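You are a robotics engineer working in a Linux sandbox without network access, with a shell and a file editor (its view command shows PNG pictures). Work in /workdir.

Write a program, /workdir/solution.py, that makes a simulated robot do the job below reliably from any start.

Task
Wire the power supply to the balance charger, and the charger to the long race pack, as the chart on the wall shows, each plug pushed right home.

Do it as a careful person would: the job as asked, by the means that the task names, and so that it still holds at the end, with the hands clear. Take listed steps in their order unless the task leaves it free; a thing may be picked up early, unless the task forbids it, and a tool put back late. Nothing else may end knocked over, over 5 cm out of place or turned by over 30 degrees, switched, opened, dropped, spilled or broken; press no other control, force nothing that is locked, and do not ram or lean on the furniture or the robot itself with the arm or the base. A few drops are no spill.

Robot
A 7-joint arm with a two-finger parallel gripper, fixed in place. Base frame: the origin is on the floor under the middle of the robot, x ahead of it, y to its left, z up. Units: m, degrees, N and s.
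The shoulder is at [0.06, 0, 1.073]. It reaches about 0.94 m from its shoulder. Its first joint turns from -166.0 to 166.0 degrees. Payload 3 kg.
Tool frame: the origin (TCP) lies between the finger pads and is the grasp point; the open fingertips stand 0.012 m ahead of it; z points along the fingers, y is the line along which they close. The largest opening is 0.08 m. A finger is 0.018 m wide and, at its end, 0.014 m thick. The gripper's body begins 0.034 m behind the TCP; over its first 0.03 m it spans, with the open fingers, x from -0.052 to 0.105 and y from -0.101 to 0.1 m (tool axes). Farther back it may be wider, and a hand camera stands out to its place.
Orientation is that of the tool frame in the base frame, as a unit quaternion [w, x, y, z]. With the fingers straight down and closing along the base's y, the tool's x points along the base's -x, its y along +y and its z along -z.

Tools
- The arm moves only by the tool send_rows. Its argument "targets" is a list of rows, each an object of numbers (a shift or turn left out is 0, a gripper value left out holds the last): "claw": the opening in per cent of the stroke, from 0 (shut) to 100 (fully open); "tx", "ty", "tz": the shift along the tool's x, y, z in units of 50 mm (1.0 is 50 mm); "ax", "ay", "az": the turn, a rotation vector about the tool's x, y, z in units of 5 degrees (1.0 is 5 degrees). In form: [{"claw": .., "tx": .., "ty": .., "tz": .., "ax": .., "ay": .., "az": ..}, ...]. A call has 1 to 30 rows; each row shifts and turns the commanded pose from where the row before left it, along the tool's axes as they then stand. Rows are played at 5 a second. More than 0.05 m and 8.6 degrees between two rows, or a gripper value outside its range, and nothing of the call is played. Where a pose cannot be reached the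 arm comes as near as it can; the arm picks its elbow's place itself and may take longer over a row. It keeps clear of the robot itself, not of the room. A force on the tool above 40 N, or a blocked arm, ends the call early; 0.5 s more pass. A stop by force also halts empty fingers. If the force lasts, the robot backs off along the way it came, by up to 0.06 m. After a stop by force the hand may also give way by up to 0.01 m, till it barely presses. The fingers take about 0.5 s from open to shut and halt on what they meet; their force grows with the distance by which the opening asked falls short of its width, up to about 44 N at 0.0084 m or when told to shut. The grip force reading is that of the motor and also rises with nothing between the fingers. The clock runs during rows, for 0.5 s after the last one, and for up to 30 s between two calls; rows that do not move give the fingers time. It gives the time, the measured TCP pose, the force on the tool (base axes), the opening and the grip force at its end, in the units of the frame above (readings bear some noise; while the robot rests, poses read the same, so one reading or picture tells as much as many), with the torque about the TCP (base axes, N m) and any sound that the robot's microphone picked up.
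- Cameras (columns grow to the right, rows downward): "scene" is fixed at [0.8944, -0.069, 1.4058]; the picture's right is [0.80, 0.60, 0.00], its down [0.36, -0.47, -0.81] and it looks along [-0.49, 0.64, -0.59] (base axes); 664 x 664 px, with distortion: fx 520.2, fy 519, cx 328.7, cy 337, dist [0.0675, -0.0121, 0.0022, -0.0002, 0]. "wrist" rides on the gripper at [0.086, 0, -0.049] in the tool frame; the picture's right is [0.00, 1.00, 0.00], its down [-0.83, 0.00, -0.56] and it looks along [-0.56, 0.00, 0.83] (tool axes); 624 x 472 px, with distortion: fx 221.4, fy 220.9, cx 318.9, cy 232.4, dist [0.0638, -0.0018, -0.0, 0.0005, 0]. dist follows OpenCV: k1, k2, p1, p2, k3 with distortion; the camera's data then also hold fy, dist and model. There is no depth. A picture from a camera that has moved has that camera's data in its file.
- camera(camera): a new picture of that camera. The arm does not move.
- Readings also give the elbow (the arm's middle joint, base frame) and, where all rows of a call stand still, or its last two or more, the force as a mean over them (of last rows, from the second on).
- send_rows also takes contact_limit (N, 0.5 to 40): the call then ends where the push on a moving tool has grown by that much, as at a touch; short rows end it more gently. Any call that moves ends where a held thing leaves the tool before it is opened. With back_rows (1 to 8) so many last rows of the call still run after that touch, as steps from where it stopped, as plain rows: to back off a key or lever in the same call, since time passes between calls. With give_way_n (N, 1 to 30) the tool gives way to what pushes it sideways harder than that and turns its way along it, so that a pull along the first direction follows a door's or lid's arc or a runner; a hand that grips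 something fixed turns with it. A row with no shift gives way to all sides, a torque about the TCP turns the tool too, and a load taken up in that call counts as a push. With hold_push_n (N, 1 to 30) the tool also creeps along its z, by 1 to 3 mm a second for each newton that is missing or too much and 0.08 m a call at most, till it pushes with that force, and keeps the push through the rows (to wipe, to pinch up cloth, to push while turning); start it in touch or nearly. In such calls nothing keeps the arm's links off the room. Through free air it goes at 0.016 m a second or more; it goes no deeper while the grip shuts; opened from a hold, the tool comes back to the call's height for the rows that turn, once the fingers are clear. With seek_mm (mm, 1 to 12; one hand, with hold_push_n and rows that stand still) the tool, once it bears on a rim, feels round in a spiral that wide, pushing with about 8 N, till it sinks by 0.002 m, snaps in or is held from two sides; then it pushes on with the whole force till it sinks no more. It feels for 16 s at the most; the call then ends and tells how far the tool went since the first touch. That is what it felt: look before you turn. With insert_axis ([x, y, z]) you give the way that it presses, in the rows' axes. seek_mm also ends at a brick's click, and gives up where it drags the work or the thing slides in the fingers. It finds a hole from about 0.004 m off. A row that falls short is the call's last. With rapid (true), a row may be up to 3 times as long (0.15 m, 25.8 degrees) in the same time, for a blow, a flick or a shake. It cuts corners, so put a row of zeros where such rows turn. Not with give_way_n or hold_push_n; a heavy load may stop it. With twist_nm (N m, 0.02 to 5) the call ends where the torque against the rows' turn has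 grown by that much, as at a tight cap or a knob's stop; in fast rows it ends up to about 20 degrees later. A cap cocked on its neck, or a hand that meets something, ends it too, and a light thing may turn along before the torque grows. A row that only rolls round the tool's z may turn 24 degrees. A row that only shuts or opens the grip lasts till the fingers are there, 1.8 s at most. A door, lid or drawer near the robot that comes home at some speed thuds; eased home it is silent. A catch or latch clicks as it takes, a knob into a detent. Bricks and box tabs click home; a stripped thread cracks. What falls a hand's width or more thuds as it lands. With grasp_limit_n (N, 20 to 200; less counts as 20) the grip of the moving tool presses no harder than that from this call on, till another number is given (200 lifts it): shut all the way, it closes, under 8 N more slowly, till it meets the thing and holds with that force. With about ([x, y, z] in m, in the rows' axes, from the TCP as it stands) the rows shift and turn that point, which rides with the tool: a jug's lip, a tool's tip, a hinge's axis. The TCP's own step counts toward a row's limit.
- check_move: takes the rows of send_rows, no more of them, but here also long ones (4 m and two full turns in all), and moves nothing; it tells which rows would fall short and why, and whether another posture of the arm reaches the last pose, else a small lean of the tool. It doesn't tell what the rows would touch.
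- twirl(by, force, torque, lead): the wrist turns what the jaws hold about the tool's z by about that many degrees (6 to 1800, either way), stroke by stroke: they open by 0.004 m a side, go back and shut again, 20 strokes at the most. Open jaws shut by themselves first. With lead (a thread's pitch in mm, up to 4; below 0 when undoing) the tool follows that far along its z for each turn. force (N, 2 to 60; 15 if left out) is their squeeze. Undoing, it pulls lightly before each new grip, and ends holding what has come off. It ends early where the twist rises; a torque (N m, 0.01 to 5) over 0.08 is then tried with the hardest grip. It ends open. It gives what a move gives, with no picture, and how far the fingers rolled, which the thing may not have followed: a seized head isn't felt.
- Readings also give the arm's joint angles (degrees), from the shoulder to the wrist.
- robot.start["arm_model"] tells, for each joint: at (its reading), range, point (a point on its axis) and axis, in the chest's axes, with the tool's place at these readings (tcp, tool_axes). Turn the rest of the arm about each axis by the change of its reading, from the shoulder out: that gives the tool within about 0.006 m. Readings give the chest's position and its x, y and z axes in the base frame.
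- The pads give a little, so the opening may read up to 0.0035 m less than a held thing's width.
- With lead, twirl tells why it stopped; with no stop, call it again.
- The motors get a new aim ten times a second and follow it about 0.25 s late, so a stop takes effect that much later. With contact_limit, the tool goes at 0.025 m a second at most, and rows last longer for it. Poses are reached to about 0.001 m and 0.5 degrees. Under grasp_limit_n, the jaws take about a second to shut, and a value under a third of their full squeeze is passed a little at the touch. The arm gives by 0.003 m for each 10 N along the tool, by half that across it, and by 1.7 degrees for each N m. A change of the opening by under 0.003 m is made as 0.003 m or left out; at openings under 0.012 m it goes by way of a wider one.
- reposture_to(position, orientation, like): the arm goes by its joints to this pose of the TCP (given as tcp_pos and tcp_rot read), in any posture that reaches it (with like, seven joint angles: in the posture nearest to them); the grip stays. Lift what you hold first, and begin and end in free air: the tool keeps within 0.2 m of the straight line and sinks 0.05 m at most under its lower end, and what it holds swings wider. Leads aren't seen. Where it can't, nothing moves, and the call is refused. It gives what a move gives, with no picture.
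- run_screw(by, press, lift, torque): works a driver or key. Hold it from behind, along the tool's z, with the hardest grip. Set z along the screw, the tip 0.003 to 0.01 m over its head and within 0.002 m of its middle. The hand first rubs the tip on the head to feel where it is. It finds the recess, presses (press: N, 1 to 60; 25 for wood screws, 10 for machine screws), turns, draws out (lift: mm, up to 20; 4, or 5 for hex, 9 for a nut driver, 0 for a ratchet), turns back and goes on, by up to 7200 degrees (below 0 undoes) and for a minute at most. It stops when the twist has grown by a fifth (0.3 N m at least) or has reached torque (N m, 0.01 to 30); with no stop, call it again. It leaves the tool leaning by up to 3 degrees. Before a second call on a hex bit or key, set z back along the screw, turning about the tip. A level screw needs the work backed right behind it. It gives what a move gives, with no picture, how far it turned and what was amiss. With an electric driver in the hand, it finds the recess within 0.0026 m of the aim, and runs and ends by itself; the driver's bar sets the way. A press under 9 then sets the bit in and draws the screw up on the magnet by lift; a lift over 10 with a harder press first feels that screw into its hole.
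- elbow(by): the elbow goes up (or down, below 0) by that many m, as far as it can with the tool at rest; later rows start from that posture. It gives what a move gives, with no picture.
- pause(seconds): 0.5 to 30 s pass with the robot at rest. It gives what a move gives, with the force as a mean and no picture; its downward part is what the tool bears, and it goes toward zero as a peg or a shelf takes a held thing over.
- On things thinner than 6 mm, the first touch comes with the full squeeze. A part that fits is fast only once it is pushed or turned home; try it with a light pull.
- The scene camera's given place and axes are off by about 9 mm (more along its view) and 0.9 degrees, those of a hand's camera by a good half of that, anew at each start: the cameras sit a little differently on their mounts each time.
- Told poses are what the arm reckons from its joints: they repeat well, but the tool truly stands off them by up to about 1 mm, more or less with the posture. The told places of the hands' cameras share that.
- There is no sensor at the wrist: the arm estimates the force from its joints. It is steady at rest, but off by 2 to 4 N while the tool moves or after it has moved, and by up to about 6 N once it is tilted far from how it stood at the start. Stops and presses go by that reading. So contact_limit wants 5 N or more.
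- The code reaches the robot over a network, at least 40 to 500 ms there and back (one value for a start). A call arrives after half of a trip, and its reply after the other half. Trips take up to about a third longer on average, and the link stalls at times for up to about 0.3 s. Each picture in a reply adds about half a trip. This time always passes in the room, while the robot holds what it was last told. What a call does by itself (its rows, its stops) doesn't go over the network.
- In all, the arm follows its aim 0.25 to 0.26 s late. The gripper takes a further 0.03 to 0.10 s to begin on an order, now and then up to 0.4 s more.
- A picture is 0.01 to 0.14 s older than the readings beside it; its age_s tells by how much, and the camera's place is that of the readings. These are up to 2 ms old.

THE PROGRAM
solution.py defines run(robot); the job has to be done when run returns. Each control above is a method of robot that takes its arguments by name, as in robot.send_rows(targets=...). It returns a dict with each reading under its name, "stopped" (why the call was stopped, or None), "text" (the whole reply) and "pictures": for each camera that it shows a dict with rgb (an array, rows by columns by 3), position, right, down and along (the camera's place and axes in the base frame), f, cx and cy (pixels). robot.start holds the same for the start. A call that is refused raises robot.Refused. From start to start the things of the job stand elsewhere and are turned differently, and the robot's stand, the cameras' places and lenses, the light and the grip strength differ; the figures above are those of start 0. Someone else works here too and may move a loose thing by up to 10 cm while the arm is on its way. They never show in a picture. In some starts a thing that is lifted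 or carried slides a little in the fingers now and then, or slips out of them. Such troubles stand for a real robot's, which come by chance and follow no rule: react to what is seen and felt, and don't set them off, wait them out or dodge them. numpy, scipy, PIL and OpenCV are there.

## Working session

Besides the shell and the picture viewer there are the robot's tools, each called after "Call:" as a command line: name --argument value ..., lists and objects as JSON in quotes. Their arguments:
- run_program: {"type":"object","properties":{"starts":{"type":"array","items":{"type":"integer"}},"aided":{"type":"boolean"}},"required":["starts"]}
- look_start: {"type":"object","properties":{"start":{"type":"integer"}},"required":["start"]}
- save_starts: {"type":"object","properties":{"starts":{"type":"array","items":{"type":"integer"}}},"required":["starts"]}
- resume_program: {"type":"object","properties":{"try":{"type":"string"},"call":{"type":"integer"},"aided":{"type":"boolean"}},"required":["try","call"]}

Start 0 reads:
time_s: 0.0
tcp_pos: [0.0324, 0.4305, 1.0491]
tcp_rot: [0.0, 0.001, 1.0, 0.0]
force: [0.0, 0.0, 0.0]
moment: [0.0, 0.0, 0.0]
grip_width: 0.08
grip_force: 0.0
joint angles: [59.5, -22.1, 32.6, 141.7, 13.9, 58.0, 82.8]
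elbow: [-0.0061, -0.0239, 1.392]
chest position: [-0.0001, -0.0001, 1.0729]
chest axes: [[1.0, 0.0, 0.0], [0.0, 1.0, 0.0], [0.0, 0.0, 1.0]]
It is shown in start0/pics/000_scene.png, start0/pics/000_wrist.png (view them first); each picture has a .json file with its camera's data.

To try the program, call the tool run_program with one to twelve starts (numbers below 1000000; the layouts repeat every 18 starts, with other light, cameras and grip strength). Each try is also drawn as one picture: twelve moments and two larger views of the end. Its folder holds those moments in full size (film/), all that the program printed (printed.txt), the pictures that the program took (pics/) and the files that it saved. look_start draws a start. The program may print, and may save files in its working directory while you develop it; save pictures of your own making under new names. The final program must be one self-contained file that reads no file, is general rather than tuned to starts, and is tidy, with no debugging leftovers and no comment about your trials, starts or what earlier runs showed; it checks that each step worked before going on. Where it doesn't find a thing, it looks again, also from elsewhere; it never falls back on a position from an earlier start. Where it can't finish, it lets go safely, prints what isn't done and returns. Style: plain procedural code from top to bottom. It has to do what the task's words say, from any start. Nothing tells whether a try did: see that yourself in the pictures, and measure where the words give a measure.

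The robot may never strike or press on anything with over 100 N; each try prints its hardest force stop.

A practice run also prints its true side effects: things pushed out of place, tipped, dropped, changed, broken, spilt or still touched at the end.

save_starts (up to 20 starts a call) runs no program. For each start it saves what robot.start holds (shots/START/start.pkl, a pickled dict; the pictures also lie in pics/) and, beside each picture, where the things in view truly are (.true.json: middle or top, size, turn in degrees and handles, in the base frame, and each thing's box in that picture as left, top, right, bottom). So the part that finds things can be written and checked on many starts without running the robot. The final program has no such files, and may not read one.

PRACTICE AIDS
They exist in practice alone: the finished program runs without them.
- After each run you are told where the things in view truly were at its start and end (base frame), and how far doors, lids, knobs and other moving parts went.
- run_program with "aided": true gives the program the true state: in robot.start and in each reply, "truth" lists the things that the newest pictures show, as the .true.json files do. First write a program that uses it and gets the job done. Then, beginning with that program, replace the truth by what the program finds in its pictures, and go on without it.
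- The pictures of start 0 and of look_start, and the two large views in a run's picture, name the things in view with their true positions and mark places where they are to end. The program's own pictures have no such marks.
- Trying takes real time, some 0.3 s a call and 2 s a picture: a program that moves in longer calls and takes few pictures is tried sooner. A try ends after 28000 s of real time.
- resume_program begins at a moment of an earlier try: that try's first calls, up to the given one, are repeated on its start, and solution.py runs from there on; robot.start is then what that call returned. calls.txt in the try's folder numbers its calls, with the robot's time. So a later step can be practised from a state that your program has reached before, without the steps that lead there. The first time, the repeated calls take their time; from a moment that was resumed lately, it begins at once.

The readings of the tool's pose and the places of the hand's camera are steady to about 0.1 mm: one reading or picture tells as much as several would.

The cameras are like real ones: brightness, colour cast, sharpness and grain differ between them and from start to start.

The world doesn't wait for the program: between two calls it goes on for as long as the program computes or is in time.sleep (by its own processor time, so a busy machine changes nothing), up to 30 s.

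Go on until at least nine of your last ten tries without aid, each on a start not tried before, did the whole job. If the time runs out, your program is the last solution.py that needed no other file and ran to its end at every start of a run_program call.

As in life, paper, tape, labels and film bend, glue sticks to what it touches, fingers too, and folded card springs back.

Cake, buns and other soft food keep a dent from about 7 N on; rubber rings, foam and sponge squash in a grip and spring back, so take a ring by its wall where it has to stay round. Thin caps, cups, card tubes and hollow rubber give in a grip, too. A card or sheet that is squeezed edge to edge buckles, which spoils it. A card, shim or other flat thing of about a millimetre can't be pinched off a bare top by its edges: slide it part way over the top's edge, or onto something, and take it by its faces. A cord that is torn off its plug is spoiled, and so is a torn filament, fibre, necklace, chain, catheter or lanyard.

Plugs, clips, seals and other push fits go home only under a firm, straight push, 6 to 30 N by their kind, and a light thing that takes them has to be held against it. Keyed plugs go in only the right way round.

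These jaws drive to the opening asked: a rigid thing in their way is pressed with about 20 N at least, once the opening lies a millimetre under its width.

```bash
cd /workdir; ls -laR . | head -50; cat start0/pics/*.json; nproc; free -g; python3 -c "import cv2, scipy, numpy; print(cv2.__version__, scipy.__version__, numpy.__version__)"
```

```text
.:
total 16
drwxr-xr-x  4 agent agent 4096 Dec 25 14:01 .
drwxr-xr-x 22 root  root  4096 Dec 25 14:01 ..
drwxr-xr-x  2 agent agent 4096 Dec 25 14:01 pics
drwxr-xr-x  3 agent agent 4096 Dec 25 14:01 start0

./pics:
total 8
drwxr-xr-x 2 agent agent 4096 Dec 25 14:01 .
drwxr-xr-x 4 agent agent 4096 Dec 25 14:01 ..

./start0:
total 12
drwxr-xr-x 3 agent agent 4096 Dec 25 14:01 .
drwxr-xr-x 4 agent agent 4096 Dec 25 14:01 ..
drwxr-xr-x 2 agent agent 4096 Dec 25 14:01 pics

./start0/pics:
total 912
drwxr-xr-x 2 agent agent   4096 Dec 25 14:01 .
drwxr-xr-x 3 agent agent   4096 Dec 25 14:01 ..
-rw-r--r-- 1 agent agent    275 Jan  1  1970 000_scene.json
-rw-r--r-- 1 agent agent 534778 Jan  1  1970 000_scene.png
-rw-r--r-- 1 agent agent    273 Jan  1  1970 000_wrist.json
-rw-r--r-- 1 agent agent 379922 Jan  1  1970 000_wrist.png
{"position": [0.8944, -0.069, 1.4058], "right": [0.7975, 0.6033, 0.0], "down": [0.3574, -0.4725, -0.8056], "along": [-0.486, 0.6425, -0.5924], "f": 520.2, "cx": 328.7, "cy": 337.0, "fy": 519.0, "dist": [0.0675, -0.0121, 0.0022, -0.0002, 0], "model": "radial", "age_s": 0.086}{"position": [-0.0539, 0.4294, 1.0976], "right": [0.0028, 1.0, -0.0017], "down": [0.8272, -0.0013, 0.5619], "along": [0.5619, -0.003, -0.8272], "f": 221.4, "cx": 318.9, "cy": 232.4, "fy": 220.9, "dist": [0.0638, -0.0018, -0.0, 0.0005, 0], "model": "radial", "age_s": 0.028}2
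               total        used        free      shared  buff/cache   available
Mem:               3           0           3           0           0           3
Swap:              0           0           0
4.12.0 1.16.1 2.3.5
```

View /workdir/start0/pics/000_scene.png

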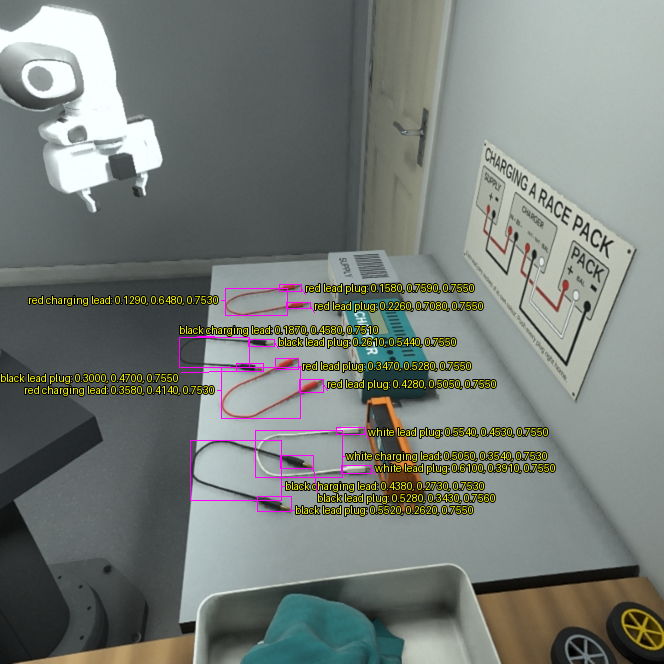

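View /workdir/start0/pics/000_wrist.png

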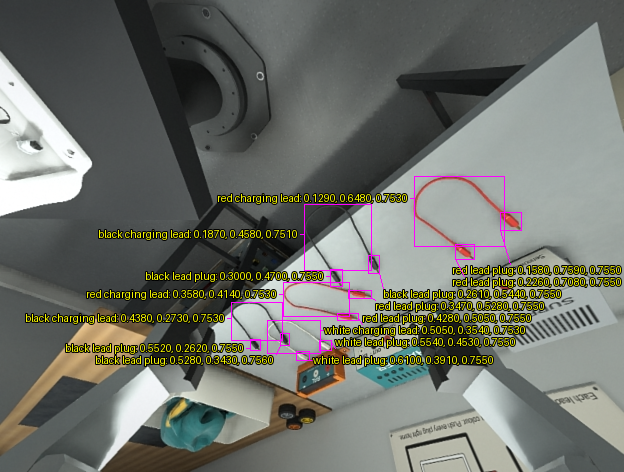

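Call:
save_starts --starts '[0,1,2,3,4,5,6,7,8,9,10,11,12,13,14,15,16,17]'

```text
shots/0: start.pkl, pics/000_scene.true.json, pics/000_wrist.true.json
shots/1: start.pkl, pics/000_scene.true.json, pics/000_wrist.true.json
shots/2: start.pkl, pics/000_scene.true.json, pics/000_wrist.true.json
shots/3: start.pkl, pics/000_scene.true.json, pics/000_wrist.true.json
shots/4: start.pkl, pics/000_scene.true.json, pics/000_wrist.true.json
shots/5: start.pkl, pics/000_scene.true.json, pics/000_wrist.true.json
shots/6: start.pkl, pics/000_scene.true.json, pics/000_wrist.true.json
shots/7: start.pkl, pics/000_scene.true.json, pics/000_wrist.true.json
shots/8: start.pkl, pics/000_scene.true.json, pics/000_wrist.true.json
shots/9: start.pkl, pics/000_scene.true.json, pics/000_wrist.true.json
shots/10: start.pkl, pics/000_scene.true.json, pics/000_wrist.true.json
shots/11: start.pkl, pics/000_scene.true.json, pics/000_wrist.true.json
shots/12: start.pkl, pics/000_scene.true.json, pics/000_wrist.true.json
shots/13: start.pkl, pics/000_scene.true.json, pics/000_wrist.true.json
shots/14: start.pkl, pics/000_scene.true.json, pics/000_wrist.true.json
shots/15: start.pkl, pics/000_scene.true.json, pics/000_wrist.true.json
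shots/16: start.pkl, pics/000_scene.true.json, pics/000_wrist.true.json
shots/17: start.pkl, pics/000_scene.true.json, pics/000_wrist.true.json
```

Call:
look_start --start 1

```text
time_s: 0.0
tcp_pos: [-0.1349, 0.446, 1.0896]
tcp_rot: [0.0, 0.0, 1.0, 0.0]
force: [0.0, 0.0, 0.0]
moment: [0.0, 0.0, 0.0]
grip_width: 0.08
grip_force: 0.0
joint angles: [97.5, -11.6, 15.3, 128.4, 3.4, 62.8, 110.9]
elbow: [0.0371, 0.011, 1.3991]
chest position: [-0.0001, 0.0001, 1.073]
chest axes: [[1.0, 0.0, 0.0], [0.0, 1.0, 0.0], [0.0, 0.0, 1.0]]
pictures: runs/002_start1/pics/000_scene.png, runs/002_start1/pics/000_wrist.png
```

```bash
cd /workdir; ls shots/0 shots/0/pics; cat shots/0/pics/000_scene.true.json; echo; python3 -c "
import pickle
d=pickle.load(open('shots/0/start.pkl','rb'))
for k,v in d.items():
    if k=='pictures':
        for c,p in v.items(): print(c,{a:(b.shape if a=='rgb' else b) for a,b in p.items()})
    else: print(k,repr(v))
"
```

```text
shots/0:
pics
start.pkl

shots/0/pics:
000_scene.json
000_scene.png
000_scene.true.json
000_wrist.json
000_wrist.png
000_wrist.true.json
{"time_s": 0.0, "things": [{"name": "red charging lead", "centre": [0.129, 0.648, 0.753], "corners": [[0.08, 0.622, 0.752], [0.122, 0.592, 0.752], [0.208, 0.685, 0.755], [0.141, 0.735, 0.755]], "top_z": 0.755, "box": [225, 288, 287, 315]}, {"name": "red lead plug", "centre": [0.158, 0.759, 0.755], "size": [0.012, 0.011, 0.045], "yaw": -37.0, "tilt": 90, "foot_top_z": [0.75, 0.761], "box": [279, 284, 301, 291]}, {"name": "red lead plug", "centre": [0.226, 0.708, 0.755], "size": [0.012, 0.011, 0.045], "yaw": -37.0, "tilt": 90, "foot_top_z": [0.75, 0.761], "box": [286, 302, 310, 308]}, {"name": "black charging lead", "centre": [0.187, 0.458, 0.751], "corners": [[0.164, 0.408, 0.748], [0.274, 0.456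, 0.755], [0.235, 0.531, 0.755], [0.129, 0.465, 0.75]], "top_z": 0.755, "box": [179, 337, 249, 367]}, {"name": "black lead plug", "centre": [0.261, 0.544, 0.755], "size": [0.012, 0.011, 0.045], "yaw": -62.0, "tilt": 90, "foot_top_z": [0.75, 0.761], "box": [248, 339, 274, 346]}, {"name": "black lead plug", "centre": [0.3, 0.47, 0.755], "size": [0.012, 0.011, 0.045], "yaw": -62.0, "tilt": 90, "foot_top_z": [0.75, 0.761], "box": [236, 363, 263, 371]}, {"name": "red charging lead", "centre": [0.358, 0.414, 0.753], "corners": [[0.322, 0.373, 0.752], [0.371, 0.359, 0.752], [0.419, 0.476, 0.755], [0.339, 0.5, 0.755]], "top_z": 0.755, "box": [221, 367, 300, 418]}, {"name": "red lead plug", "centre": [0.347, 0.528, 0.755], "size": [0.012, 0.011, 0.045], "yaw": -16.0, "tilt": 90, "foot_top_z": [0.75, 0.761], "box": [275, 358, 298, 369]}, {"name": "red lead plug", "centre": [0.428, 0.505, 0.755], "size": [0.012, 0.011, 0.045], "yaw": -16.0, "tilt": 90, "foot_top_z": [0.75, 0.761], "box": [299, 379, 323, 392]}, {"name": "white charging lead", "centre": [0.505, 0.354, 0.753], "corners": [[0.495, 0.299, 0.752], [0.59, 0.373, 0.755], [0.534, 0.436, 0.755], [0.448, 0.346, 0.752]], "top_z": 0.755, "box": [255, 430, 342, 477]}, {"name": "white lead plug", "centre": [0.554, 0.453, 0.755], "size": [0.012, 0.011, 0.039], "yaw": -48.0, "tilt": 90, "foot_top_z": [0.75, 0.761], "box": [336, 427, 364, 434]}, {"name": "white lead plug", "centre": [0.61, 0.391, 0.755], "size": [0.012, 0.011, 0.039], "yaw": -48.0, "tilt": 90, "foot_top_z": [0.75, 0.761], "box": [341, 465, 371, 473]}, {"name": "black charging lead", "centre": [0.438, 0.273, 0.753], "corners": [[0.406, 0.228, 0.752], [0.523, 0.254, 0.755], [0.499, 0.335, 0.756], [0.383, 0.29, 0.752]], "top_z": 0.757, "box": [190, 440, 281, 500]}, {"name":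 "black lead plug", "centre": [0.528, 0.343, 0.756], "size": [0.012, 0.011, 0.045], "yaw": -74.0, "tilt": 88, "foot_top_z": [0.75, 0.762], "box": [280, 455, 313, 468]}, {"name": "black lead plug", "centre": [0.552, 0.262, 0.755], "size": [0.012, 0.011, 0.045], "yaw": -74.0, "tilt": 90, "foot_top_z": [0.75, 0.761], "box": [257, 496, 291, 511]}]}
stopped None
text 'time_s: 0.0\ntcp_pos: [0.0324, 0.4305, 1.0491]\ntcp_rot: [0.0, 0.001, 1.0, 0.0]\nforce: [0.0, 0.0, 0.0]\nmoment: [0.0, 0.0, 0.0]\ngrip_width: 0.08\ngrip_force: 0.0\njoint angles: [59.5, -22.1, 32.6, 141.7, 13.9, 58.0, 82.8]\nelbow: [-0.0061, -0.0239, 1.392]\nchest position: [-0.0001, -0.0001, 1.0729]\nchest axes: [[1.0, 0.0, 0.0], [0.0, 1.0, 0.0], [0.0, 0.0, 1.0]]'
time_s 0.0
tcp_pos [0.0324, 0.4305, 1.0491]
tcp_rot [0.0, 0.001, 1.0, 0.0]
force [0.0, 0.0, 0.0]
moment [0.0, 0.0, 0.0]
grip_width 0.08
grip_force 0.0
joint angles [59.5, -22.1, 32.6, 141.7, 13.9, 58.0, 82.8]
elbow [-0.0061, -0.0239, 1.392]
chest position [-0.0001, -0.0001, 1.0729]
chest axes [[1.0, 0.0, 0.0], [0.0, 1.0, 0.0], [0.0, 0.0, 1.0]]
scene {'position': array([ 0.8944, -0.069 ,  1.4058]), 'right': array([0.7975, 0.6033, 0.    ]), 'down': array([ 0.3574, -0.4725, -0.8056]), 'along': array([-0.486 ,  0.6425, -0.5924]), 'f': 520.2, 'cx': 328.7, 'cy': 337.0, 'fy': 519.0, 'dist': array([ 0.0675, -0.0121,  0.0022, -0.0002,  0.    ]), 'model': 'radial', 'age_s': 0.086, 'rgb': (664, 664, 3)}
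wrist {'position': array([-0.0539,  0.4294,  1.0976]), 'right': array([ 0.0028,  1.    , -0.0017]), 'down': array([ 0.8272, -0.0013,  0.5619]), 'along': array([ 0.5619, -0.003 , -0.8272]), 'f': 221.4, 'cx': 318.9, 'cy': 232.4, 'fy': 220.9, 'dist': array([ 0.0638, -0.0018, -0.    ,  0.0005,  0.    ]), 'model': 'radial', 'age_s': 0.028, 'rgb': (472, 624, 3)}
arm_model {'at': [59.48, -22.1, 32.62, 141.67, 13.86, 57.98, 82.84], 'range': [[-164.0, 164.0], [-99.0, 99.0], [-164.0, 164.0], [6.0, 174.0], [-164.0, 164.0], [-33.0, 179.0], [-209.0, 119.0]], 'point': [[0.06, 0.0, 0.0], [0.06, 0.0, 0.0], [-0.0004, -0.1024, 0.2928], [-0.006, -0.0244, 0.3189], [0.0212, 0.3432, 0.1832], [0.0212, 0.3432, 0.1832], [0.0323, 0.4305, 0.0762]], 'axis': [[0.0, 0.0, 1.0], [-0.8614, 0.5079, 0.0], [-0.1911, -0.3241, 0.9265], [-0.9792, -0.0025, -0.2028], [0.1077, 0.8409, -0.5303], [-0.9919, 0.1272, 0.0003], [-0.0003, 0.0, -1.0]], 'slides': [False, False, False, False, False, False, False], 'tcp': [0.0323, 0.4305, -0.0238], 'tool_axes': [[-1.0, 0.0025, 0.0003], [0.0025, 1.0, 0.0], [-0.0003, 0.0, -1.0]]}
```

```bash
cd /workdir; mkdir -p my; python3 -c "
import pickle, numpy as np
from PIL import Image
for j in range(3):
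    ims=[pickle.load(open(f'shots/{i}/start.pkl','rb'))['pictures']['scene']['rgb'] for i in range(6*j,6*j+6)]
    Image.fromarray(np.vstack([np.hstack(ims[:3]),np.hstack(ims[3:])])).save(f'my/scene{j}.png')
"
```

```text
(no output)
```

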